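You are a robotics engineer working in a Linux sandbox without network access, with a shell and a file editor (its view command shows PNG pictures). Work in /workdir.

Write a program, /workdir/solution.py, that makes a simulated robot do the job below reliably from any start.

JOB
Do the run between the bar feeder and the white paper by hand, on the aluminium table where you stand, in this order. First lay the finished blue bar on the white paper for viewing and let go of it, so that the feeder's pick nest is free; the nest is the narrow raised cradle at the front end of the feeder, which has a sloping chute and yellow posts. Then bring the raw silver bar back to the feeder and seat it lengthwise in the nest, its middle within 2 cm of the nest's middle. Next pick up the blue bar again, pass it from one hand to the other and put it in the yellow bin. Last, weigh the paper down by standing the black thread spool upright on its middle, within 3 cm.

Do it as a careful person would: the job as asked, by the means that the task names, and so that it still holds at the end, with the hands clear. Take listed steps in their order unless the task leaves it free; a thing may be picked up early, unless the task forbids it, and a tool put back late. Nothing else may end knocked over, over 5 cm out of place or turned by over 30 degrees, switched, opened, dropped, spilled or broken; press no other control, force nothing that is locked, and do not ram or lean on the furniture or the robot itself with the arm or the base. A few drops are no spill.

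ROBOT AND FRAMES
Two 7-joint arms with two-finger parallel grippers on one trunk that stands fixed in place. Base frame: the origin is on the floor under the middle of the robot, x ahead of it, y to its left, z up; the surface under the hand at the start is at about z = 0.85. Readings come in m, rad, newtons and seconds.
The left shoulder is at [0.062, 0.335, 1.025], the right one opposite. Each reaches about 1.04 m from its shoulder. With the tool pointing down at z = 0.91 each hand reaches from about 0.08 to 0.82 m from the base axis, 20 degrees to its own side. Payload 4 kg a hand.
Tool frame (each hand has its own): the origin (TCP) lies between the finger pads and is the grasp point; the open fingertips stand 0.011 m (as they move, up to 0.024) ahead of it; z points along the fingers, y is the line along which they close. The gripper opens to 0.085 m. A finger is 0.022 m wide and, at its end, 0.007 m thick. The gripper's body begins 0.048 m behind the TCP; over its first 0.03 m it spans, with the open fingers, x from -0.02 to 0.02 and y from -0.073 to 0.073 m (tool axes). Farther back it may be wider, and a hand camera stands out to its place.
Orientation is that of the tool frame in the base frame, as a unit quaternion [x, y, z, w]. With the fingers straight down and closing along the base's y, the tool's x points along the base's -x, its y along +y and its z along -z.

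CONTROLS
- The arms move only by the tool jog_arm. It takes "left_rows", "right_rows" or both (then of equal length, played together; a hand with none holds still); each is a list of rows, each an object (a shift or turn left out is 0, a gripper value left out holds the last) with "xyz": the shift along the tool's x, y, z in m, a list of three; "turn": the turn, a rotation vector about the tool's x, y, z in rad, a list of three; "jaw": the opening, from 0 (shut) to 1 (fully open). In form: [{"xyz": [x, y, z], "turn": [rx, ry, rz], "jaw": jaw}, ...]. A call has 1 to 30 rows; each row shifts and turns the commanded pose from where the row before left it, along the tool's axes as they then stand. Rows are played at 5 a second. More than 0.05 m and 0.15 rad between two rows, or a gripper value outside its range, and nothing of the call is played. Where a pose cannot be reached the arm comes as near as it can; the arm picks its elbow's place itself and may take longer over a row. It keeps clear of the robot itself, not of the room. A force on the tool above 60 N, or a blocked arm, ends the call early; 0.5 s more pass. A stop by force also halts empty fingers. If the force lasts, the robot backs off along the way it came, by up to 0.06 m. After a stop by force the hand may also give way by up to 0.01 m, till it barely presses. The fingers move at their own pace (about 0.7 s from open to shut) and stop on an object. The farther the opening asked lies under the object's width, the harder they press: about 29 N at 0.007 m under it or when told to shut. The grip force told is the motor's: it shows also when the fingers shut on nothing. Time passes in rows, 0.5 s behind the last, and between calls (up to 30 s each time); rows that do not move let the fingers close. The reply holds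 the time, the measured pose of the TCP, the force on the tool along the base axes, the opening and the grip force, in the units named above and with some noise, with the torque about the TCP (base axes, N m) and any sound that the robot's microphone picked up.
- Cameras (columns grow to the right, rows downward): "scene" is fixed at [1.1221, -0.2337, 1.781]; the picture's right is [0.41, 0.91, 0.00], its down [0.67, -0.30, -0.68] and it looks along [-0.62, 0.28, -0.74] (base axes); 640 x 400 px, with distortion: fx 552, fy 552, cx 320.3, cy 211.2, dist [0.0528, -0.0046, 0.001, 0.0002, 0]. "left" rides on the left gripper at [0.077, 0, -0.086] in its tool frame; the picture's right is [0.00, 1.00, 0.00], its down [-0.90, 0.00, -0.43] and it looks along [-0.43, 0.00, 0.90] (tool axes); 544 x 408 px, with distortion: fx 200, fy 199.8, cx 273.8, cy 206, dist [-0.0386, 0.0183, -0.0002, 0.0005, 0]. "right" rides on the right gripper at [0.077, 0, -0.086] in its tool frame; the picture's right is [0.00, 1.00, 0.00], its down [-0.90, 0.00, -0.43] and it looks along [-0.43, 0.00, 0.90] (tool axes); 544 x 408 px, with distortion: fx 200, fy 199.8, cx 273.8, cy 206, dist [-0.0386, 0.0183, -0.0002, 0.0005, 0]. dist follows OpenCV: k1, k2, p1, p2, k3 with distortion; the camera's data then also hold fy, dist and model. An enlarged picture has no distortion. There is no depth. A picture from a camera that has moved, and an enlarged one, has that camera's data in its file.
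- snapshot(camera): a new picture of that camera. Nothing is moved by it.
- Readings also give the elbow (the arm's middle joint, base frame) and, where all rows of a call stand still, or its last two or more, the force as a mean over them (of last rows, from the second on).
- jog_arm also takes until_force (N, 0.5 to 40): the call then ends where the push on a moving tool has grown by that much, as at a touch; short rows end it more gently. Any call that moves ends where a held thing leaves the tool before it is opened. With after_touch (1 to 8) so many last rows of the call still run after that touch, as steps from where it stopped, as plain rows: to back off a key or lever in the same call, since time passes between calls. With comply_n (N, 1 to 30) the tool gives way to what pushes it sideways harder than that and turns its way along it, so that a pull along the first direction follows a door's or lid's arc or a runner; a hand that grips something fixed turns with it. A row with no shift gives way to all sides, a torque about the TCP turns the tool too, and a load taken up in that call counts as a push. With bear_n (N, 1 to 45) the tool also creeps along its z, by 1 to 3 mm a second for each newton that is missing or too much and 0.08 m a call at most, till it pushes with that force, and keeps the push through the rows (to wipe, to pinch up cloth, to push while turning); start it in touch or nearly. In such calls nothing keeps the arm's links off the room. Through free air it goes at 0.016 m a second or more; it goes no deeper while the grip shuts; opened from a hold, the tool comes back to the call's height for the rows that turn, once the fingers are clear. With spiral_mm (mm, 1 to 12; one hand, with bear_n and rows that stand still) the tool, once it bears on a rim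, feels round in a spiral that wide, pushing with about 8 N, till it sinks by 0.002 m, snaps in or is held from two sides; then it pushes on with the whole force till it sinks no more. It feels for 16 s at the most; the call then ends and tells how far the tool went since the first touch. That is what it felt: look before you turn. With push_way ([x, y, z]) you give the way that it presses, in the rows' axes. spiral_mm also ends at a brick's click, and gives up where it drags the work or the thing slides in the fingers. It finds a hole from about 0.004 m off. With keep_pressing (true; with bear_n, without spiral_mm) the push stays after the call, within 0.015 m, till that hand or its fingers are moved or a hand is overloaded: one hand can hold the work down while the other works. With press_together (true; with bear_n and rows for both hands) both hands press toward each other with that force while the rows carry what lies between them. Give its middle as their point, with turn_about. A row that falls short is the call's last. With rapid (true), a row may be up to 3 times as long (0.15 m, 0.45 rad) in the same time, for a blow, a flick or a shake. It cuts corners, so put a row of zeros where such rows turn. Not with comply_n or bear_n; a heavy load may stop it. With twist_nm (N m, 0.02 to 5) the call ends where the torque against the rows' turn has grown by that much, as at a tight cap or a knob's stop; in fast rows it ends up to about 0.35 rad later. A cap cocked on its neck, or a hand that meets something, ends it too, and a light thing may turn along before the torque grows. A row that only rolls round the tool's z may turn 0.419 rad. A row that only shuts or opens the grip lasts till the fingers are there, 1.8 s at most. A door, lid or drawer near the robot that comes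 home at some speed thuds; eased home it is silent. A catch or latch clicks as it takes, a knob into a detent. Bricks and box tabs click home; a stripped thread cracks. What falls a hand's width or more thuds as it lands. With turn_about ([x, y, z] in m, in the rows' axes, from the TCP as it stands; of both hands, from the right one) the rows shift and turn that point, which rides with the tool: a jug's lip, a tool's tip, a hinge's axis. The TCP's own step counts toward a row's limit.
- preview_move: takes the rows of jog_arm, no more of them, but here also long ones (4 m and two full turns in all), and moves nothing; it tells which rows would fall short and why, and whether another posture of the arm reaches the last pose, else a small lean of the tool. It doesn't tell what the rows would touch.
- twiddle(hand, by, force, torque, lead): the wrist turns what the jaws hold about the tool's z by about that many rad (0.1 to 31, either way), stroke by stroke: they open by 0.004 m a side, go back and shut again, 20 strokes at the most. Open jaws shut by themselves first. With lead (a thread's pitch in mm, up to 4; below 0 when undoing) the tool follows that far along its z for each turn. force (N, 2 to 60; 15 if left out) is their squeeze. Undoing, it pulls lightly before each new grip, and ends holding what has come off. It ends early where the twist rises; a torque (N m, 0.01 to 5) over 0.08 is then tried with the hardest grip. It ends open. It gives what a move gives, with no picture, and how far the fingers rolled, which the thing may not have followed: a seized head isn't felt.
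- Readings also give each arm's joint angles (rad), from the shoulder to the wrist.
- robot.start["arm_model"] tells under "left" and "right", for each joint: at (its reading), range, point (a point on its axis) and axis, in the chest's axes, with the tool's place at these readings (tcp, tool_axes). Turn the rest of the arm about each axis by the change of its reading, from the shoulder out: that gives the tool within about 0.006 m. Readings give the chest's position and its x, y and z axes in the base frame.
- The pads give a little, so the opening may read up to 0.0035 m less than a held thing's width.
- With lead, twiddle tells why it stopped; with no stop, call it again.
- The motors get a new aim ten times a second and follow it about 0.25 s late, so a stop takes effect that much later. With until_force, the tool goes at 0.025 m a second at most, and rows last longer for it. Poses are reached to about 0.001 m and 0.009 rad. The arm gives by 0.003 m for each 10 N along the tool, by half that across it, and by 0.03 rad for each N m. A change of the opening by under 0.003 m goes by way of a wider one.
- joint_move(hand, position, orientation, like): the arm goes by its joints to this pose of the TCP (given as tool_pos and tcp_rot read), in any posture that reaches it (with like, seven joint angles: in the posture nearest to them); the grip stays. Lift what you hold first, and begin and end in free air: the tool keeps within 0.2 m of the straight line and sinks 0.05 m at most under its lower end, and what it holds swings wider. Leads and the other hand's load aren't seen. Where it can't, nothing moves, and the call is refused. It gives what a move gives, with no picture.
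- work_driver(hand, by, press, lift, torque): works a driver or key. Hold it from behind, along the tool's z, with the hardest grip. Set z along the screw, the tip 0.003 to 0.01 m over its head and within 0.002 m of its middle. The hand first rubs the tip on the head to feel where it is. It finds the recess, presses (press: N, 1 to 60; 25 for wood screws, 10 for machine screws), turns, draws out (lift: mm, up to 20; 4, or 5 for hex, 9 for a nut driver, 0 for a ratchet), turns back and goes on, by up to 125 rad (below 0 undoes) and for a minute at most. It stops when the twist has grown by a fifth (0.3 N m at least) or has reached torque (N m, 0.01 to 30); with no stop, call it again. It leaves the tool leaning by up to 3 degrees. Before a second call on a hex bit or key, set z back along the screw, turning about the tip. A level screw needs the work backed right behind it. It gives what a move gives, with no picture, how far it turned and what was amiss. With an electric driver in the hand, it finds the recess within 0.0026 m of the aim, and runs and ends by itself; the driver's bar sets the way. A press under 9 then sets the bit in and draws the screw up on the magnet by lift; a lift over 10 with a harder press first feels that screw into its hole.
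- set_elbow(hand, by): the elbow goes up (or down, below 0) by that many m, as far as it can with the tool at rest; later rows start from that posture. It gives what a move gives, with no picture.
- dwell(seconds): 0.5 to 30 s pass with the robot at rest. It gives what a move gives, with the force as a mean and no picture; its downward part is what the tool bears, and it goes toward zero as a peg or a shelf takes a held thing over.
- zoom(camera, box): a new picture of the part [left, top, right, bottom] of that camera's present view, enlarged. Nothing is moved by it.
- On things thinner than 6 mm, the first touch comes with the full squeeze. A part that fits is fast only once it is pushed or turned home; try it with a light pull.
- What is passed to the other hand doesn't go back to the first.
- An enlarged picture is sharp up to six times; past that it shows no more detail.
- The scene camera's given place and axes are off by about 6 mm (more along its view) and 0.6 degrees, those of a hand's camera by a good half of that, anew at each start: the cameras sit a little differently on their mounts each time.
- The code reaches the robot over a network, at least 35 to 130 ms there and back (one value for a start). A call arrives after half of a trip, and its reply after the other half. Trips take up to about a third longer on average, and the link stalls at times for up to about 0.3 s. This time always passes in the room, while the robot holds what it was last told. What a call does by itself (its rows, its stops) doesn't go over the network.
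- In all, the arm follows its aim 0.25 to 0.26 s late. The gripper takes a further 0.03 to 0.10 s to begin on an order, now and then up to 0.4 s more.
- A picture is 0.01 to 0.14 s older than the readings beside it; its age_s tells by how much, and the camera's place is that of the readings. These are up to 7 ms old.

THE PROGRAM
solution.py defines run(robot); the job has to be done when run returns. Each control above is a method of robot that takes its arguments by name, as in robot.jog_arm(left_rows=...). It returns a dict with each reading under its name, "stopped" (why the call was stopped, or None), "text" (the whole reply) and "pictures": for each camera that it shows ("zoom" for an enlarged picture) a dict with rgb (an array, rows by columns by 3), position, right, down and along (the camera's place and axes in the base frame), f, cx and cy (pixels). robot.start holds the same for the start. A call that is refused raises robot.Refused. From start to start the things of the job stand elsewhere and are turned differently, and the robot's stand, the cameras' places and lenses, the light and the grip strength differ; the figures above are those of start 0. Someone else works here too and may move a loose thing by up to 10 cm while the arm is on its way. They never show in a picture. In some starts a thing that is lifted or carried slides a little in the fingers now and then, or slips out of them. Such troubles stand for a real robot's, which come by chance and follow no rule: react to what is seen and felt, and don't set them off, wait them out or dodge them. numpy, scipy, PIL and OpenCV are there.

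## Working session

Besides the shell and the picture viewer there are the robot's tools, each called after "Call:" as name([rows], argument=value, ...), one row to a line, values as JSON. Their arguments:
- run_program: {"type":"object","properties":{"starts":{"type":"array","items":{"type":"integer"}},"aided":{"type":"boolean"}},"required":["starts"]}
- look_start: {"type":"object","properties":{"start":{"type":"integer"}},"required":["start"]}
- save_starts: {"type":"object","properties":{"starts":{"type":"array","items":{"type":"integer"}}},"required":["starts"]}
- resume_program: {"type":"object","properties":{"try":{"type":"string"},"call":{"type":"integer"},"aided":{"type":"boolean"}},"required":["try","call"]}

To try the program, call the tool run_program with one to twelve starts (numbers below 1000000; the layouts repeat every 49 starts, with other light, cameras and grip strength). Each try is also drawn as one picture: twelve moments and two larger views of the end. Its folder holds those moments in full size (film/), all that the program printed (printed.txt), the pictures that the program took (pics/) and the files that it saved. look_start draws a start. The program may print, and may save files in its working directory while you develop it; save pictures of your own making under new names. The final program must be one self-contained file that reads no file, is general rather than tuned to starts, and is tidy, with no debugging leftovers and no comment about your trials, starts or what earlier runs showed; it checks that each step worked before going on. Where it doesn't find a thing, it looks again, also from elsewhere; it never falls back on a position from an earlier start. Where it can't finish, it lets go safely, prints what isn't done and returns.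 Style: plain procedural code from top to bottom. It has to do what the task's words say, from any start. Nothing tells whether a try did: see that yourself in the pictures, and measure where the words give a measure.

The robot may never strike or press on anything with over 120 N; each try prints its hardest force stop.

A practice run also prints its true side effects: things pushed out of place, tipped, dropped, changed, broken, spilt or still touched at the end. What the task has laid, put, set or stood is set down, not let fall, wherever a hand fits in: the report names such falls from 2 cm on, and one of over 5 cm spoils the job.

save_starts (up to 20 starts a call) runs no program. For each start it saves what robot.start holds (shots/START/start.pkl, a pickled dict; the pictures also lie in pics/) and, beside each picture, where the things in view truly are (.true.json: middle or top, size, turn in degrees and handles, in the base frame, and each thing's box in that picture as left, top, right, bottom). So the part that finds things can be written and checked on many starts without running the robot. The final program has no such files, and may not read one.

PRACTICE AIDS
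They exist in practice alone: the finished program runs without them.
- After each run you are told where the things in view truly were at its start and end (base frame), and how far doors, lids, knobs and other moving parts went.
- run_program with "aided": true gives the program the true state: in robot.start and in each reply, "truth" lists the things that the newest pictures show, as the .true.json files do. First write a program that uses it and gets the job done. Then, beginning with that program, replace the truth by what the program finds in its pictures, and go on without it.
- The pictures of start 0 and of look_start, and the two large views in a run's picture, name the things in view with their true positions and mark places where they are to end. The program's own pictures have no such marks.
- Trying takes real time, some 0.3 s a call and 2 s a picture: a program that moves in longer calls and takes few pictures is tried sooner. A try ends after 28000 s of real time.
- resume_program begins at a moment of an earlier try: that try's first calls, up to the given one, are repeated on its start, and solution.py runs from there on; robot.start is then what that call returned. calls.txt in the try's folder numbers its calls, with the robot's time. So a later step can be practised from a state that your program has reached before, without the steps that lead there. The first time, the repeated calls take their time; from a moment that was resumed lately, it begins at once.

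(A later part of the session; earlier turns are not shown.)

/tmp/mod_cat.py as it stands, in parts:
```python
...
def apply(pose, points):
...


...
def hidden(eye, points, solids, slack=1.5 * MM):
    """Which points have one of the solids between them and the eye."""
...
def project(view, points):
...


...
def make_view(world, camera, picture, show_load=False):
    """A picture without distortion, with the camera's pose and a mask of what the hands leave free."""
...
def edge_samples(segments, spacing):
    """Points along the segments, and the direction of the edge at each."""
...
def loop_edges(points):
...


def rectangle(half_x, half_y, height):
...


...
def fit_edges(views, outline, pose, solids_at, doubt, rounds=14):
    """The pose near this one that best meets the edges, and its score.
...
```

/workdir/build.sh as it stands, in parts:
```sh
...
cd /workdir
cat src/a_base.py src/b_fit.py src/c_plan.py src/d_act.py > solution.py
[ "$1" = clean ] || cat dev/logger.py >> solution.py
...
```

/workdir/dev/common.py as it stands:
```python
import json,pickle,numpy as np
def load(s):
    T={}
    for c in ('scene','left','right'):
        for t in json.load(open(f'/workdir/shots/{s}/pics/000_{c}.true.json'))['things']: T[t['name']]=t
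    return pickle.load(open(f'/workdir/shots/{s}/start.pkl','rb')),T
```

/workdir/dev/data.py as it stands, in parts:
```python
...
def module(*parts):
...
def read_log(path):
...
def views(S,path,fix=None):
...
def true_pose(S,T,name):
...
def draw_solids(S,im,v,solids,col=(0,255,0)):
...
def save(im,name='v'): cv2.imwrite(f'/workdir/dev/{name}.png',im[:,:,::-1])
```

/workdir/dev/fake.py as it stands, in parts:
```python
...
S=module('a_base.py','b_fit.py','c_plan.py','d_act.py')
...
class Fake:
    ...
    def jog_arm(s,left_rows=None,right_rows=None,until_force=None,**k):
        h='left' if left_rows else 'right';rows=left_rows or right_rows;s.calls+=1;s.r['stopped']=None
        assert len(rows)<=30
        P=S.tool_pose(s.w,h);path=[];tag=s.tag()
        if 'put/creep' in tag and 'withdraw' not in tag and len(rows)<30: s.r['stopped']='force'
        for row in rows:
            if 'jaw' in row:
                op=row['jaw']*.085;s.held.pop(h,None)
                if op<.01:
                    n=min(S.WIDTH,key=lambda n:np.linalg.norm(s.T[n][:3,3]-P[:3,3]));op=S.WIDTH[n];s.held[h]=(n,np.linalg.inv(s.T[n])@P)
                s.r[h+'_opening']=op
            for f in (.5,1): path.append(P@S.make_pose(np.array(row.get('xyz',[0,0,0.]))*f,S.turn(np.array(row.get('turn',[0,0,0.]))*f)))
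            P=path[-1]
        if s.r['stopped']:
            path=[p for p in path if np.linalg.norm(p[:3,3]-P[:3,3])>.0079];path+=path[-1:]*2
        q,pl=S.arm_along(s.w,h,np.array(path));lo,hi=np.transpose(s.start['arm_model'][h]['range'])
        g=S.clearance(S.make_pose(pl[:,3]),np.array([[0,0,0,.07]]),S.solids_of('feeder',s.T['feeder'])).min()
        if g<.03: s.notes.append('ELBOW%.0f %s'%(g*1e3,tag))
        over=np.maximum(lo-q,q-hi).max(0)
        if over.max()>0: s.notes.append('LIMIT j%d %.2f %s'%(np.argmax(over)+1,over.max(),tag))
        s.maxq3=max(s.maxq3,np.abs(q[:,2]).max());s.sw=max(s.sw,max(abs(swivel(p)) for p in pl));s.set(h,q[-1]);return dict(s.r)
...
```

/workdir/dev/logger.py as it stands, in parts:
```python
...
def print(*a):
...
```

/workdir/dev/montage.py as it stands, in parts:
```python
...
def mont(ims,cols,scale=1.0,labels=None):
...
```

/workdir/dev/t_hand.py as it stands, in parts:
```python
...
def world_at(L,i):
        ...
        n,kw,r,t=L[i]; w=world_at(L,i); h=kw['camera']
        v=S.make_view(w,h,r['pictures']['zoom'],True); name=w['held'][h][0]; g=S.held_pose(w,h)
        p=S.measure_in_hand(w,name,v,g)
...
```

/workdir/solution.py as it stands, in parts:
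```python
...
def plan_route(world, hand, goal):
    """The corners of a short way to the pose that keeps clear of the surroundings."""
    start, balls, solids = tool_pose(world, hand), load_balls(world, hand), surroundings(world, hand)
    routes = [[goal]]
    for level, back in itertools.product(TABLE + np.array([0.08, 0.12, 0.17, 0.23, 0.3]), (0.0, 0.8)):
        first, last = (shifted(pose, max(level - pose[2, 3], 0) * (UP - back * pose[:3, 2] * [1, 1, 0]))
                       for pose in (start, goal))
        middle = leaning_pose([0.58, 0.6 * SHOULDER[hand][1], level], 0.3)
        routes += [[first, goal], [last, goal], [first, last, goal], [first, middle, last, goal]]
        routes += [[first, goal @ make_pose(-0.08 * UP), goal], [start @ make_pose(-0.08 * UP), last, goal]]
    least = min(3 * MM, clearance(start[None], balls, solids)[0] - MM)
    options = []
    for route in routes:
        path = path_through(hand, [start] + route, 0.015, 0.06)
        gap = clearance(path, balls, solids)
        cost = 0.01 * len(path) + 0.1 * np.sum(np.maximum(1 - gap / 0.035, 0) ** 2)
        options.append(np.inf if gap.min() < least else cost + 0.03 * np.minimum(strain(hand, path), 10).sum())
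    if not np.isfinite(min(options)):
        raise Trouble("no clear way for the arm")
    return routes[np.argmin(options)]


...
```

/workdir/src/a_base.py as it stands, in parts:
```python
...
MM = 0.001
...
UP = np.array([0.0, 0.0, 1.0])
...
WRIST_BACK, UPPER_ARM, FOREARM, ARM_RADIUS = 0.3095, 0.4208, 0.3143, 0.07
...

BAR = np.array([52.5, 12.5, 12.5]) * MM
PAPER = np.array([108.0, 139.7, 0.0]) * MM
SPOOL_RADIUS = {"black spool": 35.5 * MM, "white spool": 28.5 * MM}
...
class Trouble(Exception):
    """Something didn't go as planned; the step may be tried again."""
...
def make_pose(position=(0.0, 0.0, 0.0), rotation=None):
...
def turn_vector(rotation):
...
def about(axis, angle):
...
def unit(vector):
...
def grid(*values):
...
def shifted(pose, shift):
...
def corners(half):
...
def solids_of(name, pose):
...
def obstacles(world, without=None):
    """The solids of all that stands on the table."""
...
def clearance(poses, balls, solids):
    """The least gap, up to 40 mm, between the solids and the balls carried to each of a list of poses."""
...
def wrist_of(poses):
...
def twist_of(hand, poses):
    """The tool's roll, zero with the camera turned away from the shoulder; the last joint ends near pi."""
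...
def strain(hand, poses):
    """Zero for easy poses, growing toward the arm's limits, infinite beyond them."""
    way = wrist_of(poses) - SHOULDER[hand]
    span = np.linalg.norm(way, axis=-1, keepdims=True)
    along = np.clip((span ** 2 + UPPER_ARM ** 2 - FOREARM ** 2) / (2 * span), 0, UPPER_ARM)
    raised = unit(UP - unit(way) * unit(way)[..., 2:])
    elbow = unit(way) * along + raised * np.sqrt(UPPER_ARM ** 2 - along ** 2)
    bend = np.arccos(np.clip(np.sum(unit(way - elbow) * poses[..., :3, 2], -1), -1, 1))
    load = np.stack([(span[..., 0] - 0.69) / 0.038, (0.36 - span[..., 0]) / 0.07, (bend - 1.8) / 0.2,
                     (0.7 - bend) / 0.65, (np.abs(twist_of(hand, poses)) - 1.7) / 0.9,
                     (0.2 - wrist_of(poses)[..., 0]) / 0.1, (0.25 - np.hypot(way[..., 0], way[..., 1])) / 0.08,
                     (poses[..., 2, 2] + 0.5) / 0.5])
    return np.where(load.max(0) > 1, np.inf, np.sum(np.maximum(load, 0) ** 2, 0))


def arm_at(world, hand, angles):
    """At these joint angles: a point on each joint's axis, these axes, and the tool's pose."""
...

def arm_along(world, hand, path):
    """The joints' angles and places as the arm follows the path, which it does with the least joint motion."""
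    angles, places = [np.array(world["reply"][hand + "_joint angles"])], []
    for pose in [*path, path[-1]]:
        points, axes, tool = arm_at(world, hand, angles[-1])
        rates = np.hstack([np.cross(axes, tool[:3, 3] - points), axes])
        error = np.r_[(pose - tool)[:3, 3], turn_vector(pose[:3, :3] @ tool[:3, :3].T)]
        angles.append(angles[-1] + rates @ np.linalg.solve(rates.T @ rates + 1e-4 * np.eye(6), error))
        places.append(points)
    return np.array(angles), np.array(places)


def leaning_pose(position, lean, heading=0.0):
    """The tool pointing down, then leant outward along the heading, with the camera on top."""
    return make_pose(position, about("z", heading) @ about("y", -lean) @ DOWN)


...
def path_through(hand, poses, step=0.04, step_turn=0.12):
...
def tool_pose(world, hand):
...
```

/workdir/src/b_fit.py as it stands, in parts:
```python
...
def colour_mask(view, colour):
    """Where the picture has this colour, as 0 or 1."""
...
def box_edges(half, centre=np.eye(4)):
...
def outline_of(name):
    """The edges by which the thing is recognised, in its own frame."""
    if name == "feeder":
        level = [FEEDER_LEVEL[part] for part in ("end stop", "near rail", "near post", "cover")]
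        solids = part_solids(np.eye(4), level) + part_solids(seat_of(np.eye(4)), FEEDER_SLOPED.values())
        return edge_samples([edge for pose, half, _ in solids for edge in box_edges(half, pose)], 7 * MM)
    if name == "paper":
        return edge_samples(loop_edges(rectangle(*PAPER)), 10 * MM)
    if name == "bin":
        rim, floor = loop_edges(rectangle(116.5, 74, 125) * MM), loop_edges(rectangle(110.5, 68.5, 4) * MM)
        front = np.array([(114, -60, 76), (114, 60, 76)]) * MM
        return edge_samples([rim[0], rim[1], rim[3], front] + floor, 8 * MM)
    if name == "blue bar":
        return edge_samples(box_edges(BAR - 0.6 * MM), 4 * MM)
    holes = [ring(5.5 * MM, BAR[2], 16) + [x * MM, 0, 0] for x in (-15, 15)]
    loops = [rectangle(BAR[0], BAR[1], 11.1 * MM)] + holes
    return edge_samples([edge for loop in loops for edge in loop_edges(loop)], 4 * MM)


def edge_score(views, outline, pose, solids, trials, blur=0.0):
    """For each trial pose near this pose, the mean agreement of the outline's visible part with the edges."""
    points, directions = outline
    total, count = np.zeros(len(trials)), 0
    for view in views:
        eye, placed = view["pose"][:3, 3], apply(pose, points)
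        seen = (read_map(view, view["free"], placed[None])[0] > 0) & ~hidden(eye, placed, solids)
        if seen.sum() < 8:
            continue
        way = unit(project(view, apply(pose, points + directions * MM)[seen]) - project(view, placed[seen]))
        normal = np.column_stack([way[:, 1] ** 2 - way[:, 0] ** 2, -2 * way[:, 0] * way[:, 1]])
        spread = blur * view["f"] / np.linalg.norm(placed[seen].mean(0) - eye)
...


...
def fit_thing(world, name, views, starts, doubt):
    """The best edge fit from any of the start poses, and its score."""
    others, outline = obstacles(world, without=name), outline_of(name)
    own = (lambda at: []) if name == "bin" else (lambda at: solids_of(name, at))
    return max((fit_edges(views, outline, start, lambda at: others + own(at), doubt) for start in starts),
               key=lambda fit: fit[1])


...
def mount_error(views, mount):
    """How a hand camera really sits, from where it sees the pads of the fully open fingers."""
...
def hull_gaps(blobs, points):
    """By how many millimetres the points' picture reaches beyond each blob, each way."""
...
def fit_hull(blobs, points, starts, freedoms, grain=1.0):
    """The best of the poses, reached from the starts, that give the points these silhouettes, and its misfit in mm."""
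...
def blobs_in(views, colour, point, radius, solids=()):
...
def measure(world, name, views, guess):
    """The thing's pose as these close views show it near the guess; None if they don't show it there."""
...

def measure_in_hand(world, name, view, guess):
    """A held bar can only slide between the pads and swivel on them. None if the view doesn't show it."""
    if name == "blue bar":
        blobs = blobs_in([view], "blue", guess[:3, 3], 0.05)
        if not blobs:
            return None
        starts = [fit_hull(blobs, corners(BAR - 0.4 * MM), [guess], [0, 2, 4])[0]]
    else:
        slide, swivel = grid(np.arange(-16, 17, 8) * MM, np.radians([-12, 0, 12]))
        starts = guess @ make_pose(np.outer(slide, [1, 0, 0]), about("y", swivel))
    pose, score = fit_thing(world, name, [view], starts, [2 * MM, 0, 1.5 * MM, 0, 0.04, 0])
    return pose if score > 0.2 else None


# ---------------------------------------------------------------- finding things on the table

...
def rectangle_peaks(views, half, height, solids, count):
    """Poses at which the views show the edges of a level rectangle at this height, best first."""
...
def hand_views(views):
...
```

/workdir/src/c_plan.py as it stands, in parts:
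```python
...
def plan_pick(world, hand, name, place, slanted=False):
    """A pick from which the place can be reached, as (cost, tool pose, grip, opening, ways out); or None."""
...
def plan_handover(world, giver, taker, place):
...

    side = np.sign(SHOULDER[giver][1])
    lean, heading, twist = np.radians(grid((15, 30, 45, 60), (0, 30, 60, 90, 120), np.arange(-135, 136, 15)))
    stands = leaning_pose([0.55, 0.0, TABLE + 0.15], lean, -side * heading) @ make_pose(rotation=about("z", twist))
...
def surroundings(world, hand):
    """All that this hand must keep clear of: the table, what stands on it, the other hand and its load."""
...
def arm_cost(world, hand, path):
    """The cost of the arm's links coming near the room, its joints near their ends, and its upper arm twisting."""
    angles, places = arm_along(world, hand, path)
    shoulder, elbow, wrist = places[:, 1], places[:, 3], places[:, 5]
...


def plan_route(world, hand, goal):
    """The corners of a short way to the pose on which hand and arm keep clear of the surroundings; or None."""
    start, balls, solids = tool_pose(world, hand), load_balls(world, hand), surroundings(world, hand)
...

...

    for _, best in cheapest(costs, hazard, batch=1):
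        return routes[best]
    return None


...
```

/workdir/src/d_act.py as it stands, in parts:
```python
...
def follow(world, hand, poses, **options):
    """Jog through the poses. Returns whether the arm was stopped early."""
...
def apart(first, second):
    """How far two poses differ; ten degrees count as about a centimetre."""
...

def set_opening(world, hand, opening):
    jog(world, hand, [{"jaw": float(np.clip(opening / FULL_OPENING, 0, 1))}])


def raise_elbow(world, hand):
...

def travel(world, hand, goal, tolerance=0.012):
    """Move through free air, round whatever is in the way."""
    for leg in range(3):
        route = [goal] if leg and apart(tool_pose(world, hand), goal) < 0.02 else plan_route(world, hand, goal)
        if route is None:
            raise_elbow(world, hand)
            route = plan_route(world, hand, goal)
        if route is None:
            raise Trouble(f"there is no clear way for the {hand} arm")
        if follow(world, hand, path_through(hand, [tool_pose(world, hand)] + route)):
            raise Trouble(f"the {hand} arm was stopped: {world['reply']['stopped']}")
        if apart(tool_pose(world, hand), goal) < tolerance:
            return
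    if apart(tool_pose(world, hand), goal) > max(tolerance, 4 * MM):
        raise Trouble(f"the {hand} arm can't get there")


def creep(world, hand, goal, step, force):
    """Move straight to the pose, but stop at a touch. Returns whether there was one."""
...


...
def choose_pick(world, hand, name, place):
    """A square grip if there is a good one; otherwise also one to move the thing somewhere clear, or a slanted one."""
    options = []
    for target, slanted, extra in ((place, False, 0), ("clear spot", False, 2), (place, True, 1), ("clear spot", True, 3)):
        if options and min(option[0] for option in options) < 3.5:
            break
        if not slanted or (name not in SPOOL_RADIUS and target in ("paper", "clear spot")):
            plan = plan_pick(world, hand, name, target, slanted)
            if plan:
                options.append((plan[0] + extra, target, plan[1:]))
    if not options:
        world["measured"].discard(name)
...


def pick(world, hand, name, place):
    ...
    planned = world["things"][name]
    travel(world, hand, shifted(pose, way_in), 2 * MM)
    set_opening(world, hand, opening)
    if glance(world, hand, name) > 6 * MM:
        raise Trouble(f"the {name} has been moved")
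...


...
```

```bash
cd /workdir; python3 - <<'EOF'
p='src/a_base.py'; s=open(p).read()
old=s[s.index("def arm_along("):s.index("def leaning_pose(")]
new='''def arm_along(world, hand, path):
    """The joint angles and the links' gap to the room along the path; the arm goes with the least joint motion."""
    angles, links = [np.array(world["reply"][hand + "_joint angles"])], []
    for pose in [*path, path[-1]]:
        points, axes, tool = arm_at(world, hand, angles[-1])
        rates = np.hstack([np.cross(axes, tool[:3, 3] - points), axes])
        error = np.r_[(pose - tool)[:3, 3], turn_vector(pose[:3, :3] @ tool[:3, :3].T)]
        angles.append(angles[-1] + rates @ np.linalg.solve(rates.T @ rates + 1e-4 * np.eye(6), error))
        links += [(points[1] + points[3]) / 2, points[3], (points[3] + points[5]) / 2]
    gaps = clearance(make_pose(links), np.array([[0, 0, 0, ARM_RADIUS]]), obstacles(world))
    return np.array(angles[:-1]), gaps.reshape(-1, 3).min(1)


'''
s=s.replace(old,new)
old=s[s.index("    bend = np.arccos(np.clip(np.sum(unit(way - elbow)"):s.index("    return np.where(load.max(0) > 1")]
new='''    forearm, fingers = unit(way - elbow), poses[..., :3, 2]
    bend = np.arccos(np.clip(np.sum(forearm * fingers, -1), -1, 1))
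    fold = np.sum(np.cross(unit(np.cross(UP, way)), forearm) * fingers, -1)
    load = np.stack([(span[..., 0] - 0.69) / 0.038, (0.36 - span[..., 0]) / 0.07, (bend - 1.8) / 0.2,
                     (0.5 - fold) / 0.8, (np.abs(twist_of(hand, poses)) - 1.7) / 0.9,
                     (0.2 - wrist_of(poses)[..., 0]) / 0.1, (0.25 - np.hypot(way[..., 0], way[..., 1])) / 0.08,
                     (fingers[..., 2] + 0.6) / 0.4])
'''
s=s.replace(old,new)
open(p,'w').write(s)
p='src/c_plan.py'; s=open(p).read()
old=s[s.index("    angles, places = arm_along"):s.index("def plan_route(")]
new='''    angles, gaps = arm_along(world, hand, path)
    low, high = np.transpose(world["robot"].start["arm_model"][hand]["range"])
    cramp = np.clip(1 - np.minimum(angles - low, high - angles) / 0.1, 0, 3)
    return 0.1 * np.sum(np.minimum(1 - gaps / 0.04, 1) ** 2) + 0.03 * np.sum(cramp ** 2) + angles[-1, 2] ** 4


'''
s=s.replace(old,new)
s=s.replace('''        return routes[best]
    return None
''','''        return routes[best]
    raise Trouble(f"there is no clear way for the {hand} hand")
''').replace("on which hand and arm keep clear of the surroundings; or None.","that keeps clear of the surroundings.")
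open(p,'w').write(s)
p='src/d_act.py'; s=open(p).read()
old=s[s.index("def travel("):s.index("def creep(")]
new='''def travel(world, hand, goal, tolerance=0.012):
    """Move through free air, round whatever is in the way; raise the elbow where it would swing into the room."""
    for leg in range(5):
        nearly = leg > 0 and apart(tool_pose(world, hand), goal) < 0.02
        path = path_through(hand, [tool_pose(world, hand)] + ([goal] if nearly else plan_route(world, hand, goal)))
        gaps = arm_along(world, hand, path)[1]
        cramped = np.flatnonzero(gaps[1:] < min(0.02, gaps[0] - 2 * MM))
        if follow(world, hand, path[:cramped[0]] if len(cramped) else path):
            raise Trouble(f"the {hand} arm was stopped: {world['reply']['stopped']}")
        if len(cramped):
            raise_elbow(world, hand)
        elif apart(tool_pose(world, hand), goal) < (tolerance if leg < 2 else max(tolerance, 4 * MM)):
            return
    raise Trouble(f"the {hand} arm can't get there")


'''
s=s.replace(old,new)
old=s[s.index("    options = []\n    for target, slanted"):s.index("    if not options:")]
new='''    options = []
    for target, slanted, extra in ((place, False, 0), (place, True, 0.7), ("clear spot", False, 2), ("clear spot", True, 3)):
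        needed = not options or min(option[0] for option in options) > 1.5 * extra + 0.5
        if needed and (not slanted or (name not in SPOOL_RADIUS and target in ("paper", "clear spot"))):
            plan = plan_pick(world, hand, name, target, slanted)
            if plan:
                options.append((plan[0] + extra, target, plan[1:]))
'''
s=s.replace(old,new)
s=s.replace('''    travel(world, hand, shifted(pose, way_in), 2 * MM)
    set_opening(world, hand, opening)
    if glance''','''    set_opening(world, hand, opening)
    travel(world, hand, shifted(pose, way_in), 2 * MM)
    if glance''')
open(p,'w').write(s)
p='dev/fake.py'; s=open(p).read()
s=s.replace("q,pl=S.arm_along(s.w,h,np.array(path));","s.w['things']={};q,_=S.arm_along(s.w,h,np.array(path+path[-1:]));pl=np.array([S.arm_at(s.w,h,x)[0] for x in q]);")
s=s.replace("if g<.03:","if g<.02:")
open(p,'w').write(s)
EOF
cd dev; (OMP_NUM_THREADS=1 timeout 570 python3 fake.py '[0,12,3,6,32,16]' v > /tmp/f1.txt 2>&1 &  OMP_NUM_THREADS=1 timeout 570 python3 fake.py '[10,26,18,21,1,24]' v > /tmp/f2.txt 2>&1; wait); cat /tmp/f1.txt /tmp/f2.txt
```

```text
0 49s c78 q3 0.9 sw 47 blue>paper:p-15a0 | raw >nest:p-15a-8 | blue>other:p-15a-32 | HO p-15a0 z[-0.4 -0.8 -0.5] | blac>paper:p-15a4
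12 64s c79 q3 1.0 sw 31 blue>paper:p-30a24 | raw >nest:p-15a-8 | blue>other:p-7a-32 | HO p-7a-16 z[-0.4 -0.8 -0.5] | blac>paper:p-30a7
3 37s c91 q3 0.9 sw 145 blue>paper:p-30a-40 | raw >clear:p-0a0 | raw >nest:p-45a0 | blue>other:p-38a-32 | HO p-30a40 z[ 0.  -0.7 -0.7] | LIMIT j4 0.09 pass_blue_bar_to_bin/put | blac>paper:p-45a10
6 37s c78 q3 0.7 sw 32 blue>paper:p-38a-24 | raw >nest:p-15a-8 | blue>other:p-7a-32 | HO p-7a-16 z[-0.4 -0.8 -0.5] | blac>paper:p-15a4
32 36s c79 q3 0.7 sw 37 blue>paper:p-30a40 | raw >nest:p-15a-8 | blue>other:p-15a-32 | HO p-15a0 z[-0.4 -0.8 -0.5] | blac>paper:p-15a4
16 40s c79 q3 0.6 sw 36 blue>paper:p30a24 | raw >nest:p-15a-8 | blue>other:p-30a-32 | HO p-0a0 z[ 0.  -0.7 -0.7] | blac>paper:p-15a4
10 65s c81 q3 0.8 sw 42 blue>paper:p-45a0 | raw >nest:p-45a0 | blue>other:p-45a-32 | HO p-15a0 z[-0.4 -0.8 -0.5] | set_elbow pass_blue_bar_to_bin/pass_over/raise_elbow | blac>paper:p-45a10
26 56s c80 q3 0.9 sw 43 blue>paper:p-22a32 | raw >nest:p-15a-8 | blue>other:p-7a-32 | HO p-15a0 z[ 0.  -0.7 -0.7] | blac>paper:p-15a4
18 31s c79 q3 1.0 sw 40 blue>paper:p-22a0 | raw >nest:p-15a-8 | blue>other:p-15a-32 | HO p-15a0 z[-0.4 -0.8 -0.5] | blac>paper:p-15a4
21 31s c78 q3 0.8 sw 44 blue>paper:p-22a0 | raw >nest:p-22a-8 | blue>other:p-15a-32 | HO p-15a0 z[-0.4 -0.8 -0.5] | ELBOW16 pass_blue_bar_to_bin/pass_over/withdraw/creep | ELBOW16 pass_blue_bar_to_bin/park | blac>paper:p-22a5
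1 33s c79 q3 0.9 sw 51 blue>paper:p-53a-8 | raw >nest:p-45a0 | blue>other:p-45a-32 | HO p-15a16 z[ 0.  -0.7 -0.7] | blac>paper:p-45a10
24 33s c80 q3 0.7 sw 30 blue>paper:p-30a0 | raw >nest:p-30a-8 | blue>other:p-22a-32 | HO p-15a0 z[-0.4 -0.8 -0.5] | blac>paper:p-30a7
```

```bash
cd /workdir; sed -i 's/grid((15, 30, 45, 60), (0, 30, 60, 90, 120)/grid((15, 30, 45), (0, 30, 60, 90, 120)/' src/c_plan.py
cat > /tmp/d.py <<'EOF'
import sys; sys.path.insert(0,'/workdir/dev')
from t_hand import *
np.set_printoptions(suppress=True,linewidth=200,precision=1)
L=read_log(sys.argv[1]);key={'blue bar':'finished anodised bar','raw bar':'raw aluminium bar','black spool':'thread spool'}
for i,(n,kw,r,t) in enumerate(L):
    if 'check_grip' in t:
        w=world_at(L,i);h=kw['camera'];name,g=w['held'][h]
        T=[x for x in r['truth'] if x['name']==key[name]]
        if not T: continue
        c=np.array(T[0]['centre']);tool=S.tool_pose(w,h)
        print(i,name,'true in tool',(np.linalg.inv(tool)@np.r_[c,1])[:3]*1e3,'believed',np.linalg.inv(g)[:3,3]*1e3,'size',T[0]['size'],T[0].get('yaw'),[k for k in T[0] if k not in('name','centre','size','yaw')])
EOF
python3 /tmp/d.py runs/007_start0
```

```text
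52 blue bar true in tool [-0.5 -0.2 17.4] believed [-0.8 -0.  16.9] size [0.025, 0.105, 0.025] 30.0 ['tilt', 'foot_top_z']
73 raw bar true in tool [ 4.9  0.1 21.2] believed [ 6.2 -0.  21.8] size [0.025, 0.105, 0.025] -91.0 ['tilt', 'foot_top_z']
75 raw bar true in tool [ 4.8 -0.2 20.5] believed [ 2.2  0.  25.1] size [0.025, 0.105, 0.025] -91.0 ['tilt', 'foot_top_z']
92 blue bar true in tool [30.4 -0.6 24.7] believed [30.1 -0.  25.2] size [0.025, 0.105, 0.025] 30.0 ['tilt', 'foot_top_z']
96 blue bar true in tool [30.2  0.1 24.7] believed [30.7 -0.  25.9] size [0.025, 0.105, 0.025] -32.0 ['tilt', 'foot_top_z']
97 blue bar true in tool [30.2  0.1 24.7] believed [31.5  0.  22.1] size [0.025, 0.105, 0.025] -32.0 ['tilt', 'foot_top_z']
101 blue bar true in tool [30.2  0.1 25. ] believed [30.8 -0.  26.1] size [0.025, 0.105, 0.025] -32.0 ['tilt', 'foot_top_z']
102 blue bar true in tool [30.2  0.1 25. ] believed [31.5 -0.  22. ] size [0.025, 0.105, 0.025] -32.0 ['tilt', 'foot_top_z']
106 blue bar true in tool [30.4  0.1 25.1] believed [30.1 -0.  21.5] size [0.025, 0.105, 0.025] -32.0 ['tilt', 'foot_top_z']
107 blue bar true in tool [30.4  0.1 25.1] believed [30.8 -0.  26. ] size [0.025, 0.105, 0.025] -32.0 ['tilt', 'foot_top_z']
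109 blue bar true in tool [22.   4.6 24.3] believed [31.5 -0.  22. ] size [0.025, 0.105, 0.025] -34.0 ['tilt', 'foot_top_z']
114 blue bar true in tool [30.6 -0.1 24.5] believed [30.2 -0.  21.1] size [0.025, 0.105, 0.025] -32.0 ['tilt', 'foot_top_z']
115 blue bar true in tool [30.6 -0.1 24.5] believed [29.9 -0.  23.1] size [0.025, 0.105, 0.025] -32.0 ['tilt', 'foot_top_z']
119 blue bar true in tool [30.5 -0.3 24.5] believed [30.  -0.  23.1] size [0.025, 0.105, 0.025] -31.0 ['tilt', 'foot_top_z']
132 blue bar true in tool [11.9  0.1 19.7] believed [15.6 -0.  18.2] size [0.025, 0.105, 0.025] -93.0 ['tilt', 'foot_top_z']
134 blue bar true in tool [12.2  0.3 19.1] believed [13.1 -0.  17.7] size [0.025, 0.105, 0.025] 42.0 ['tilt', 'foot_top_z']
```

```bash
cd /workdir; cat > /tmp/d.py <<'EOF'
import sys; sys.path.insert(0,'/workdir/dev')
from t_hand import *
import itertools
np.set_printoptions(suppress=True,linewidth=200,precision=1)
MM=.001
L=read_log('runs/007_start0');key={'blue bar':'finished anodised bar','raw bar':'raw aluminium bar'}
def cham(c):
    loops=[]
    for k in range(3):
        h=np.roll(S.BAR,2-k)
        for sg in(-1,1): loops.append(np.roll(S.rectangle(h[0]-c,h[1]-c,sg*h[2]),k+1,1))
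    return S.edge_samples([e for l in loops for e in S.loop_edges(l)],3*MM)
D=[]
for i in (52,73,75,92,96,102,114,119,132,134):
    n,kw,r,t=L[i];w=world_at(L,i);h=kw['camera'];name,g=w['held'][h]
    c=np.array([x for x in r['truth'] if x['name']==key[name]][0]['centre'])
    g0=L[{52:52,73:73,75:73,132:132,134:132}.get(i,92)][2]['state']['held'][h][1]
    D.append((i,name,S.make_view(w,h,r['pictures']['zoom'],True),S.tool_pose(w,h)@np.linalg.inv(g0),c))
for c in (1.0,1.3,1.6,2.0):
    o='c %.1f: '%c
    for i,name,v,g,tc in D:
        p,sc=S.fit_edges([v],cham(c*MM),g,lambda at:[(at,S.BAR-.7*MM,0.)],[2*MM,0,1.5*MM,0,.04,0])
        e=(p[:3,3]-tc)@g[:3,:3]*1e3
        o+='%d(%.0f %.0f %.0fd %.2f) '%(i,e[0],e[2],np.degrees((np.linalg.inv(g)@p)[0,2]),sc)
    print(o)
ims=[]
for i,name,v,g,tc in [D[k] for k in (0,2,4)]:
    p,sc=S.fit_edges([v],cham(1.3*MM),g,lambda at:[(at,S.BAR-.7*MM,0.)],[2*MM,0,1.5*MM,0,.04,0])
    P=S.apply(p,cham(1.3*MM)[0]);P=P[~S.hidden(v['pose'][:3,3],P,[(p,S.BAR-.7*MM,0.)])]
    im=cv2.resize(v['rgb'],None,fx=2,fy=2,interpolation=cv2.INTER_CUBIC)
    for u in S.project(v,P)*2+.5: cv2.circle(im,tuple(np.rint(u).astype(int)),1,(255,0,0),-1)
    ims.append(im[40:790,400:700])
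save(np.hstack(ims))
EOF
OMP_NUM_THREADS=1 python3 /tmp/d.py
```

```text
c 1.0: 52(-1 -3 2d 0.51) 73(-2 -5 4d 0.45) 75(-1 -5 4d 0.45) 92(-1 -1 -2d 0.62) 96(0 -1 -0d 0.54) 102(-0 -1 0d 0.52) 114(-0 -2 -0d 0.52) 119(-0 -1 -0d 0.53) 132(0 0 -1d 0.61) 134(-0 0 -2d 0.55) 
c 1.3: 52(-1 -2 1d 0.59) 73(0 2 -3d 0.45) 75(-1 -5 4d 0.50) 92(-1 0 -3d 0.62) 96(-1 -0 -2d 0.55) 102(-0 -0 -2d 0.53) 114(-1 -1 -2d 0.54) 119(-1 -1 -1d 0.54) 132(0 1 -1d 0.67) 134(-0 -0 -1d 0.61) 
c 1.6: 52(-0 -1 1d 0.63) 73(0 2 -3d 0.48) 75(0 -4 4d 0.54) 92(1 -2 6d 0.61) 96(-1 0 -3d 0.59) 102(-1 1 -3d 0.58) 114(-1 -0 -2d 0.59) 119(-1 0 -3d 0.59) 132(0 0 -0d 0.71) 134(-0 -0 -0d 0.68) 
c 2.0: 52(0 1 -1d 0.59) 73(-0 -2 4d 0.50) 75(0 -3 5d 0.50) 92(1 -1 4d 0.58) 96(-1 1 -3d 0.57) 102(-1 1 -3d 0.57) 114(-1 0 -3d 0.58) 119(-1 1 -3d 0.57) 132(0 1 -0d 0.65) 134(0 1 -1d 0.63) 
```

View /workdir/dev/v.png

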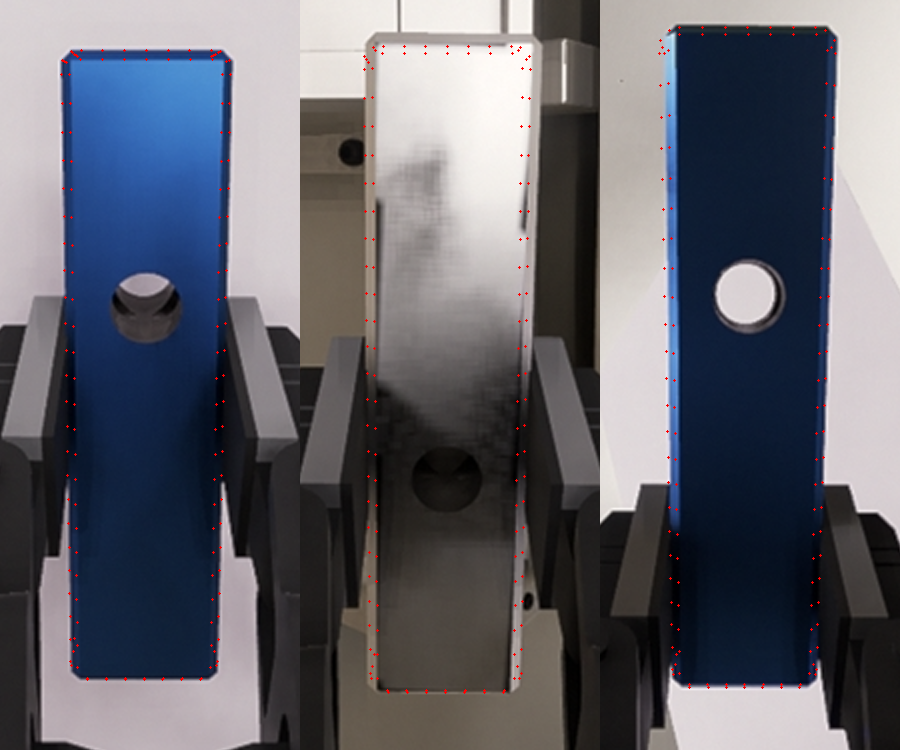

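```bash
cd /workdir; python3 - <<'EOF'
s=open('/tmp/d.py').read()
s=s[:s.index("for c in (1.0")]
s+='''
own=lambda at:[(at,S.BAR-.7*MM,0.)]
for c in (1.4,1.6,1.8):
  for dbt in ([.5*MM,.8*MM,.5*MM,0.01,.005,.012],[2*MM,.8*MM,1.5*MM,0.01,.04,.012]):
    o='c %.1f: '%c
    for i,name,v,g,tc in D:
        p,sc=S.fit_edges([v],cham(c*MM),g,own,dbt,20)
        e=(p[:3,3]-tc)@g[:3,:3]*1e3
        o+='%d(%.0f %.0f %.0fd %.2f) '%(i,e[0],e[2],np.degrees((np.linalg.inv(g)@p)[0,2]),sc)
    print(o)
'''
open('/tmp/d.py','w').write(s)
EOF
OMP_NUM_THREADS=1 python3 /tmp/d.py
```

```text
c 1.4: 52(-1 -2 1d 0.63) 73(-0 -1 0d 0.63) 75(0 -1 1d 0.66) 92(-0 -1 1d 0.82) 96(0 -1 1d 0.73) 102(0 -1 1d 0.71) 114(-0 -2 1d 0.70) 119(-0 -1 1d 0.71) 132(1 -0 2d 0.62) 134(-0 -1 -0d 0.68) 
c 1.4: 52(-1 -2 1d 0.63) 73(-0 -1 -0d 0.70) 75(0 -1 1d 0.66) 92(-0 -1 1d 0.82) 96(0 -1 1d 0.73) 102(0 -1 1d 0.71) 114(-0 -2 1d 0.69) 119(-0 -1 1d 0.71) 132(0 -0 -0d 0.73) 134(-0 -1 -0d 0.68) 
c 1.6: 52(-0 -1 1d 0.65) 73(-0 -0 0d 0.67) 75(0 -1 0d 0.68) 92(-0 -0 -0d 0.83) 96(-0 -1 0d 0.79) 102(-0 -0 0d 0.76) 114(-0 -1 0d 0.76) 119(-0 -1 0d 0.77) 132(1 1 1d 0.60) 134(1 0 1d 0.60) 
c 1.6: 52(-0 -1 1d 0.65) 73(-0 -0 0d 0.67) 75(0 -1 0d 0.68) 92(-0 -0 -0d 0.83) 96(-0 -1 -0d 0.79) 102(-0 -0 1d 0.76) 114(-0 -1 0d 0.76) 119(-0 -1 0d 0.77) 132(0 0 -0d 0.79) 134(-0 -0 -0d 0.74) 
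c 1.8: 52(-0 1 -1d 0.65) 73(-0 0 -0d 0.66) 75(0 -0 0d 0.67) 92(-0 0 -1d 0.76) 96(-0 0 -1d 0.74) 102(-0 0 -1d 0.77) 114(-0 -0 -1d 0.77) 119(-0 -0 -1d 0.80) 132(2 1 1d 0.63) 134(1 1 0d 0.59) 
c 1.8: 52(-0 0 -0d 0.63) 73(-0 0 -0d 0.66) 75(0 -0 0d 0.67) 92(-0 0 -1d 0.77) 96(-0 -0 -1d 0.79) 102(-0 0 -1d 0.77) 114(-1 -0 -1d 0.77) 119(-0 -0 -1d 0.80) 132(0 1 -0d 0.76) 134(0 0 -0d 0.72) 
```

```bash
cd /workdir; cat dev/t_find.py
```

```text
from data import *
import time
S=module('a_base.py','b_fit.py')
np.set_printoptions(suppress=True,linewidth=200)
BLUE=pickle.load(open('/workdir/dev/blue.pkl','rb'))
def err(P,T,sym=np.pi):
    if P is None: return 'NONE'
    d=(S.yaw_of(P)-S.yaw_of(T)+sym/2)%sym-sym/2
    return '%s %.0f'%(np.round((P-T)[:3,3]*1000).astype(int),np.degrees(d))
ft=S.fit_thing;last=[0]
def spy(*a,**k):
    r=ft(*a,**k);last[0]=r[1];return r
S.fit_thing=spy
for s in eval(sys.argv[2]) if len(sys.argv)>2 else (4,10,13,15,16,18,19,24,2,3,12,17):
    w,V=views(S,f'/workdir/runs/006_start{s}')
    T={n:true_pose(S,V[0]['truth'],n) for n in ('feeder','blue bar','raw bar','bin','paper','black spool','white spool')}
    T['blue bar']=BLUE[s]
    for h,tag in (('left','feeder'),('right','bin')):
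        e=S.mount_error([v for v in V if v['tag']==tag][:1],w['mount'][h])
        for v in V:
            if v['camera']==h: v['pose']=v['pose']@e
    W=[v for v in V if v['tag'] in('start','survey')]
    tg={'feeder':'feeder','blue bar':'blue','raw bar':'raw','bin':'bin','paper':'paper','black spool':'spool','white spool':None}
    t=time.time();o=[]
    for n in ('feeder','bin','black spool','white spool','blue bar','paper','raw bar'):
        if sys.argv[1]=='all' or n in sys.argv[1]:
            G=S.guesses(w,n,W);o+=['|',n[:3],len(G)]
            if G:
                o+=[err(G[0],T[n]) if n not in('bin','blue bar') else '']
                vs=[v for v in V if v['tag']==tg[n]]
                if vs:
                    if n=='raw bar': vs=vs[1:]
                    P=S.measure(w,n,vs,G[0]);o+=['>',err(P,T[n],6.283 if n=='bin' else np.pi),'%.2f'%last[0]]
                    if n=='blue bar' and P is not None: o+=[np.degrees(np.arcsin(P[2,:2])).round(),err(S.measure(w,n,vs[:1],P),T[n])]
        w['things'][n]=T[n]
    print(s,*o,'t=%.0f'%(time.time()-t),flush=True)
```

```bash
cd /workdir; cp src/b_fit.py /tmp/b_old.py; python3 - <<'EOF'
p='src/b_fit.py'; s=open(p).read()
old=s[s.index('    if name == "blue bar":\n        return edge_samples(box_edges(BAR'):s.index("def edge_score(")]
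new='''    sides = [np.roll(rectangle(*(np.roll(BAR, -axis)[:2] - CHAMFER), side * BAR[axis - 1]), axis, 1)
             for axis in range(3) for side in (-1, 1)]
    return edge_samples([edge for side in sides for edge in loop_edges(side)], 3 * MM)


'''
s=s.replace(old,new)
s=s.replace('''    own = (lambda at: []) if name == "bin" else (lambda at: solids_of(name, at))
''','''    own = (lambda at: []) if name == "bin" else (lambda at: solids_of(name, at))
    if name in BARS:
        own = lambda at: [(at, BAR - 0.7 * MM, 0.0)]
''')
old=s[s.index("def measure_in_hand("):s.index("# ---------------------------------------------------------------- finding things")]
new='''def measure_in_hand(world, name, view, guess):
    """A held bar can only slide between the pads and swivel on them. None if the view doesn't show it."""
    slide, swivel = grid(np.arange(-21, 22, 7) * MM, np.radians([-14, 0, 14]))
    starts = list(guess @ make_pose(np.outer(slide, [1, 0, 0]), about("y", swivel)))
    blobs = blobs_in([view], "blue", guess[:3, 3], 0.05) if name == "blue bar" else []
    if blobs:
        starts.append(fit_hull(blobs, corners(BAR - 0.6 * MM), [guess], [0, 2, 4])[0])
    pose, score = fit_thing(world, name, [view], starts, [2 * MM, 0.6 * MM, 1.5 * MM, 0.005, 0.04, 0.01])
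    return pose if score > 0.35 else None


'''
s=s.replace(old,new)
open(p,'w').write(s)
p='src/a_base.py'; s=open(p).read()
s=s.replace("BAR = np.array([52.5, 12.5, 12.5]) * MM\n",'BARS = ("blue bar", "raw bar")\nBAR, CHAMFER = np.array([52.5, 12.5, 12.5]) * MM, 1.7 * MM\n')
open(p,'w').write(s)
EOF
cd dev; sed "s/'b_fit.py'/'..\/..\/tmp\/b_old.py'/" t_find.py > t_find_old.py; (OMP_NUM_THREADS=1 python3 t_find.py 'blue bar,raw bar' > /tmp/f1.txt 2>&1 & sleep 2; OMP_NUM_THREADS=1 python3 t_find_old.py 'blue bar,raw bar' > /tmp/f2.txt 2>&1; wait); rm t_find_old.py; cat /tmp/f1.txt; echo; cat /tmp/f2.txt
```

```text
4 | blu 3  > [ 1  0 -1] 0 0.66 [-3.  1.] NONE | raw 3 [ -13 -581    1] 15 > NONE 0.00 t=13
10 | blu 3  > [0 0 0] -0 0.71 [0. 0.] [0 0 0] -0 | raw 3 [-2  0  1] 0 > [0 0 1] -0 0.52 t=14
13 | blu 3  > [ 0  0 -1] -0 0.70 [25.  0.] [ 0  0 -1] -0 | raw 3 [-1  1  1] 0 > [0 0 1] -1 0.57 t=14
15 | blu 3  > [-1  0  0] 0 0.65 [0. 0.] [-1  0  0] 0 | raw 3 [-2  1  1] 0 > [-1  0  1] -0 0.62 t=14
16 | blu 3  > [-1  0 -1] 1 0.61 [-69.   0.] [-1  0  0] 1 | raw 3 [ 0 -1  1] 0 > [-1  1  1] 0 0.53 t=13
18 | blu 3  > [-1  1 -1] 0 0.70 [-0. 38.] [-1  1 -1] 0 | raw 3 [ 2 -1  1] 0 > [0 1 1] 0 0.55 t=7
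19 | blu 3  > [ 0  1 -1] -0 0.66 [ 0. -1.] [ 0  1 -1] -0 | raw 3 [ 0 -1  1] 0 > [0 0 1] 0 0.57 t=7
24 | blu 3  > [-1  0  0] -0 0.73 [0. 0.] [-1  0  0] 0 | raw 3 [-1 -2  1] -1 > [0 0 1] -0 0.57 t=9
2 | blu 3  > [ 1  0 -1] -0 0.72 [0. 0.] [ 1  0 -1] -0 | raw 3 [0 1 1] 5 > [0 0 1] -0 0.67 t=12
3 | blu 3  > [0 0 0] -0 0.71 [0. 0.] [0 0 0] -0 | raw 3 [-1  1  1] 0 > NONE 0.29 t=11
12 | blu 3  > [1 0 0] -0 0.68 [-3.  1.] NONE | raw 3 [-3  0  1] 0 > [0 0 1] 0 0.54 t=11
17 | blu 3  > [ 0  0 -3] -0 0.48 [ -1. -38.] [ 0  1 -2] -0 | raw 3 [0 3 1] 0 > [0 0 1] 0 0.61 t=10

4 | blu 3  > [ 1  0 -1] 0 0.69 [-3. -3.] NONE | raw 3 [ -13 -581    1] 15 > NONE 0.00 t=12
10 | blu 3  > [-1  0  0] -0 0.63 [0. 0.] [-1  0  0] -0 | raw 3 [-2  0  1] 0 > [1 0 1] -0 0.53 t=12
13 | blu 3  > [ 2  0 -3] 0 0.69 [26. -2.] [ 2  1 -3] -0 | raw 3 [-1  1  1] 0 > [1 0 1] -0 0.62 t=13
15 | blu 3  > [-2  0  0] 0 0.61 [0. 0.] [-1 -1  0] -1 | raw 3 [-2  1  1] 0 > [0 0 1] 0 0.59 t=13
16 | blu 3  > [-1  0 -1] 0 0.56 [-69.   1.] [-1  0 -1] -0 | raw 3 [ 0 -1  1] 0 > [0 1 1] 0 0.60 t=12
18 | blu 3  > [ 0  1 -2] 0 0.66 [-0. 35.] [ 0  2 -2] 0 | raw 3 [ 2 -1  1] 0 > [0 1 1] 0 0.55 t=8
19 | blu 3  > [ 0  0 -1] 0 0.66 [-0.  1.] [ 0  0 -1] 0 | raw 3 [ 0 -1  1] 0 > [1 0 1] -0 0.49 t=6
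24 | blu 3  > [-1 -1  0] 0 0.63 [0. 0.] [-1 -1  0] 0 | raw 3 [-1 -2  1] -1 > [1 0 1] -0 0.56 t=6
2 | blu 3  > [ 0 -1 -1] -0 0.72 [0. 0.] [ 0 -1 -1] -0 | raw 3 [0 1 1] 5 > [1 0 1] -0 0.61 t=11
3 | blu 3  > [0 0 0] 0 0.58 [0. 0.] [0 0 0] -0 | raw 3 [-1  1  1] 0 > NONE 0.20 t=10
12 | blu 3  > [ 2  0 -2] -0 0.63 [-3.  3.] [ 2  2 -2] -0 | raw 3 [-3  0  1] 0 > [1 0 1] 0 0.60 t=10
17 | blu 3  > [ 0  0 -3] -0 0.61 [ -0. -35.] [ 0  1 -2] -0 | raw 3 [0 3 1] 0 > [1 0 1] 0 0.48 t=10
```

```bash
cd /workdir/dev; cat > /tmp/d.py <<'EOF'
import sys; sys.path.insert(0,'/workdir/dev')
from data import *
S=module('a_base.py','b_fit.py')
BLUE=pickle.load(open('/workdir/dev/blue.pkl','rb'))
ims=[]
for s,n,tag,k in ((4,'blue bar','blue',0),(12,'blue bar','blue',0),(17,'blue bar','blue',1),(3,'raw bar','raw',1),(4,'raw bar','survey',0),(4,'raw bar','survey',1)):
    w,V=views(S,f'/workdir/runs/006_start{s}')
    T={n:true_pose(S,V[0]['truth'],n) for n in ('feeder','blue bar','raw bar','bin','paper','black spool','white spool')};T['blue bar']=BLUE[s]
    for h,tg in (('left','feeder'),('right','bin')):
        e=S.mount_error([v for v in V if v['tag']==tg][:1],w['mount'][h])
        for v in V:
            if v['camera']==h: v['pose']=v['pose']@e
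    v=[v for v in V if v['tag']==tag][k];im=v['rgb'].copy();w['things']=T
    if n=='blue bar':
        m=S.colour_mask(v,'blue').astype(np.uint8);c,_=cv2.findContours(m,cv2.RETR_LIST,cv2.CHAIN_APPROX_NONE);cv2.drawContours(im,c,-1,(255,0,0),1)
    draw_solids(S,im,v,S.solids_of(n,T[n]));ims.append(im)
    if tag=='survey':
        W=[v for v in V if v['tag'] in('start','survey')]
        P=S.rectangle_peaks(S.hand_views(W),S.BAR,S.TABLE+.025,S.obstacles(w,n),4);print([(p[:2,3].round(2),round(x,2)) for p,x in P],T[n][:2,3])
        draw_solids(S,im,v,S.solids_of(n,S.shifted(P[0][0],-.0125*S.UP)),(255,0,0))
save(mont(ims,3,0.85))
EOF
OMP_NUM_THREADS=1 python3 /tmp/d.py
```

```text
[(array([ 0.46, -0.58]), np.float64(0.23)), (array([0.47, 0.  ]), np.float64(0.19)), (array([ 0.21, -0.49]), np.float64(0.17)), (array([0.77, 0.37]), np.float64(0.15))] [0.473 0.003]
[(array([ 0.46, -0.58]), np.float64(0.23)), (array([0.47, 0.  ]), np.float64(0.19)), (array([ 0.21, -0.49]), np.float64(0.17)), (array([0.77, 0.37]), np.float64(0.15))] [0.473 0.003]
```

View /workdir/dev/v.png

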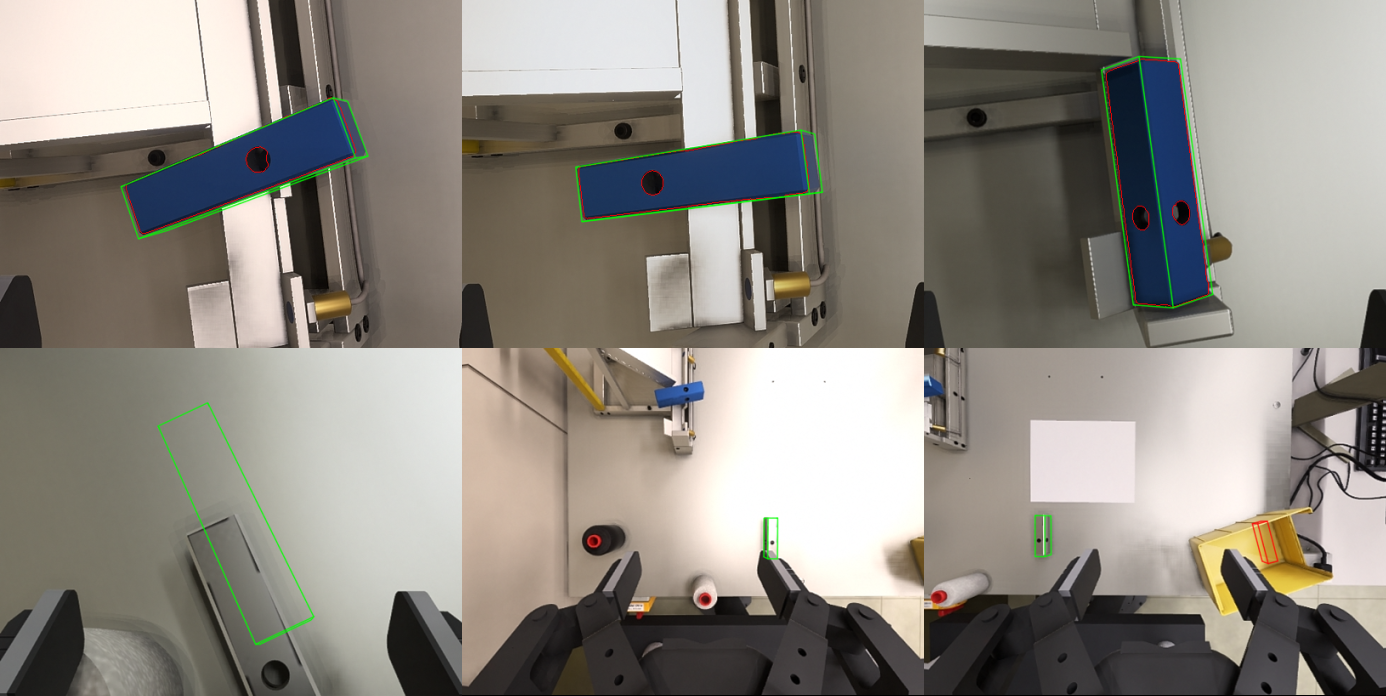

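```bash
cd /workdir/dev; cat > /tmp/d2.py <<'EOF'
import sys; sys.path.insert(0,'/workdir/dev')
from data import *
np.set_printoptions(suppress=True,linewidth=200,precision=1)
S=module('a_base.py','b_fit.py')
BLUE=pickle.load(open('/workdir/dev/blue.pkl','rb'))
for s in (4,12,17,10):
    w,V=views(S,f'/workdir/runs/006_start{s}')
    T={n:true_pose(S,V[0]['truth'],n) for n in ('feeder','blue bar','raw bar','bin','paper','black spool','white spool')};T['blue bar']=BLUE[s]
    e=S.mount_error([v for v in V if v['tag']=='feeder'][:1],w['mount']['left'])
    vs=[dict(v,pose=v['pose']@e) for v in V if v['tag']=='blue'];w['things']=T
    P=S.measure(w,'blue bar',vs,BLUE[s])
    for v in vs:
        b=S.blobs_in([v],'blue',P[:3,3],.07,S.obstacles(w,'blue bar'))
        print(s,S.hull_gaps(b,S.apply(P,S.corners(S.BAR-.0004)))[::2],b[0]['cut'].sum(),'%.1f'%S.fit_hull(b,S.corners(S.BAR-.0004),[P],[0,1,5])[1])
EOF
OMP_NUM_THREADS=1 python3 /tmp/d2.py
```

```text
4 [ 4.4  4.2  3.1  0.9  0.9  1.4  1.6  1.   1.6  1.5  0.9 -0.4  0.3  1.3  2.7  3.3] 0 2.2
4 [ 5.1  5.   4.1 -0.   0.5  0.7  0.5 -0.4  0.8  0.8  0.5 -0.3  1.2  1.8  2.1  1.8] 0 1.6
4 [1.1 0.9 0.9 0.6 1.2 1.3 1.  0.2 0.8 1.3 1.5 0.9 1.  1.1 0.7 0.4] 0 1.1
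12 [4.6 4.4 3.4 1.2 0.7 1.3 1.6 1.3 1.4 1.6 1.2 0.5 0.4 1.8 3.6 4.2] 0 2.6
12 [0.8 1.2 1.2 0.5 0.3 0.8 0.9 0.4 0.6 1.  1.2 0.6 0.8 1.2 1.4 1. ] 0 1.0
12 [0.9 0.8 1.2 0.9 0.6 1.  1.2 1.  0.3 1.1 1.7 1.2 0.8 1.3 1.3 0.6] 0 1.1
17 [ 0.7  0.9  0.7 -0.1 -0.9 -0.3  0.1 -0.1  0.1  0.9  1.   0.4  0.5  1.1  1.5  0.9] 0 0.7
17 [ 1.   0.7  0.3 -0.6 -0.8 -1.4 -0.9 -0.5  0.1  0.4  0.6  0.1 -0.3  1.6  1.9  1.3] 0 0.6
17 [ 1.6  0.   0.   0.   0.   0.   0.   1.8 -0.5 -1.3  0.9  0.2 -0.5  1.1  1.1  0.9] 12 0.6
10 [0.6 1.1 1.2 0.6 0.8 0.8 1.2 1.1 1.1 1.3 1.3 0.6 0.9 0.6 0.6 0.6] 0 1.1
10 [0.4 0.9 0.9 0.3 0.1 0.8 1.5 1.4 0.7 0.8 1.1 0.8 0.8 1.1 1.1 0.5] 0 1.0
10 [ 0.9  1.4  1.5  1.   0.9  1.2  1.3 -0.4  0.4  0.8  1.1  0.9  1.1  1.3  1.   0.5] 0 1.2
```

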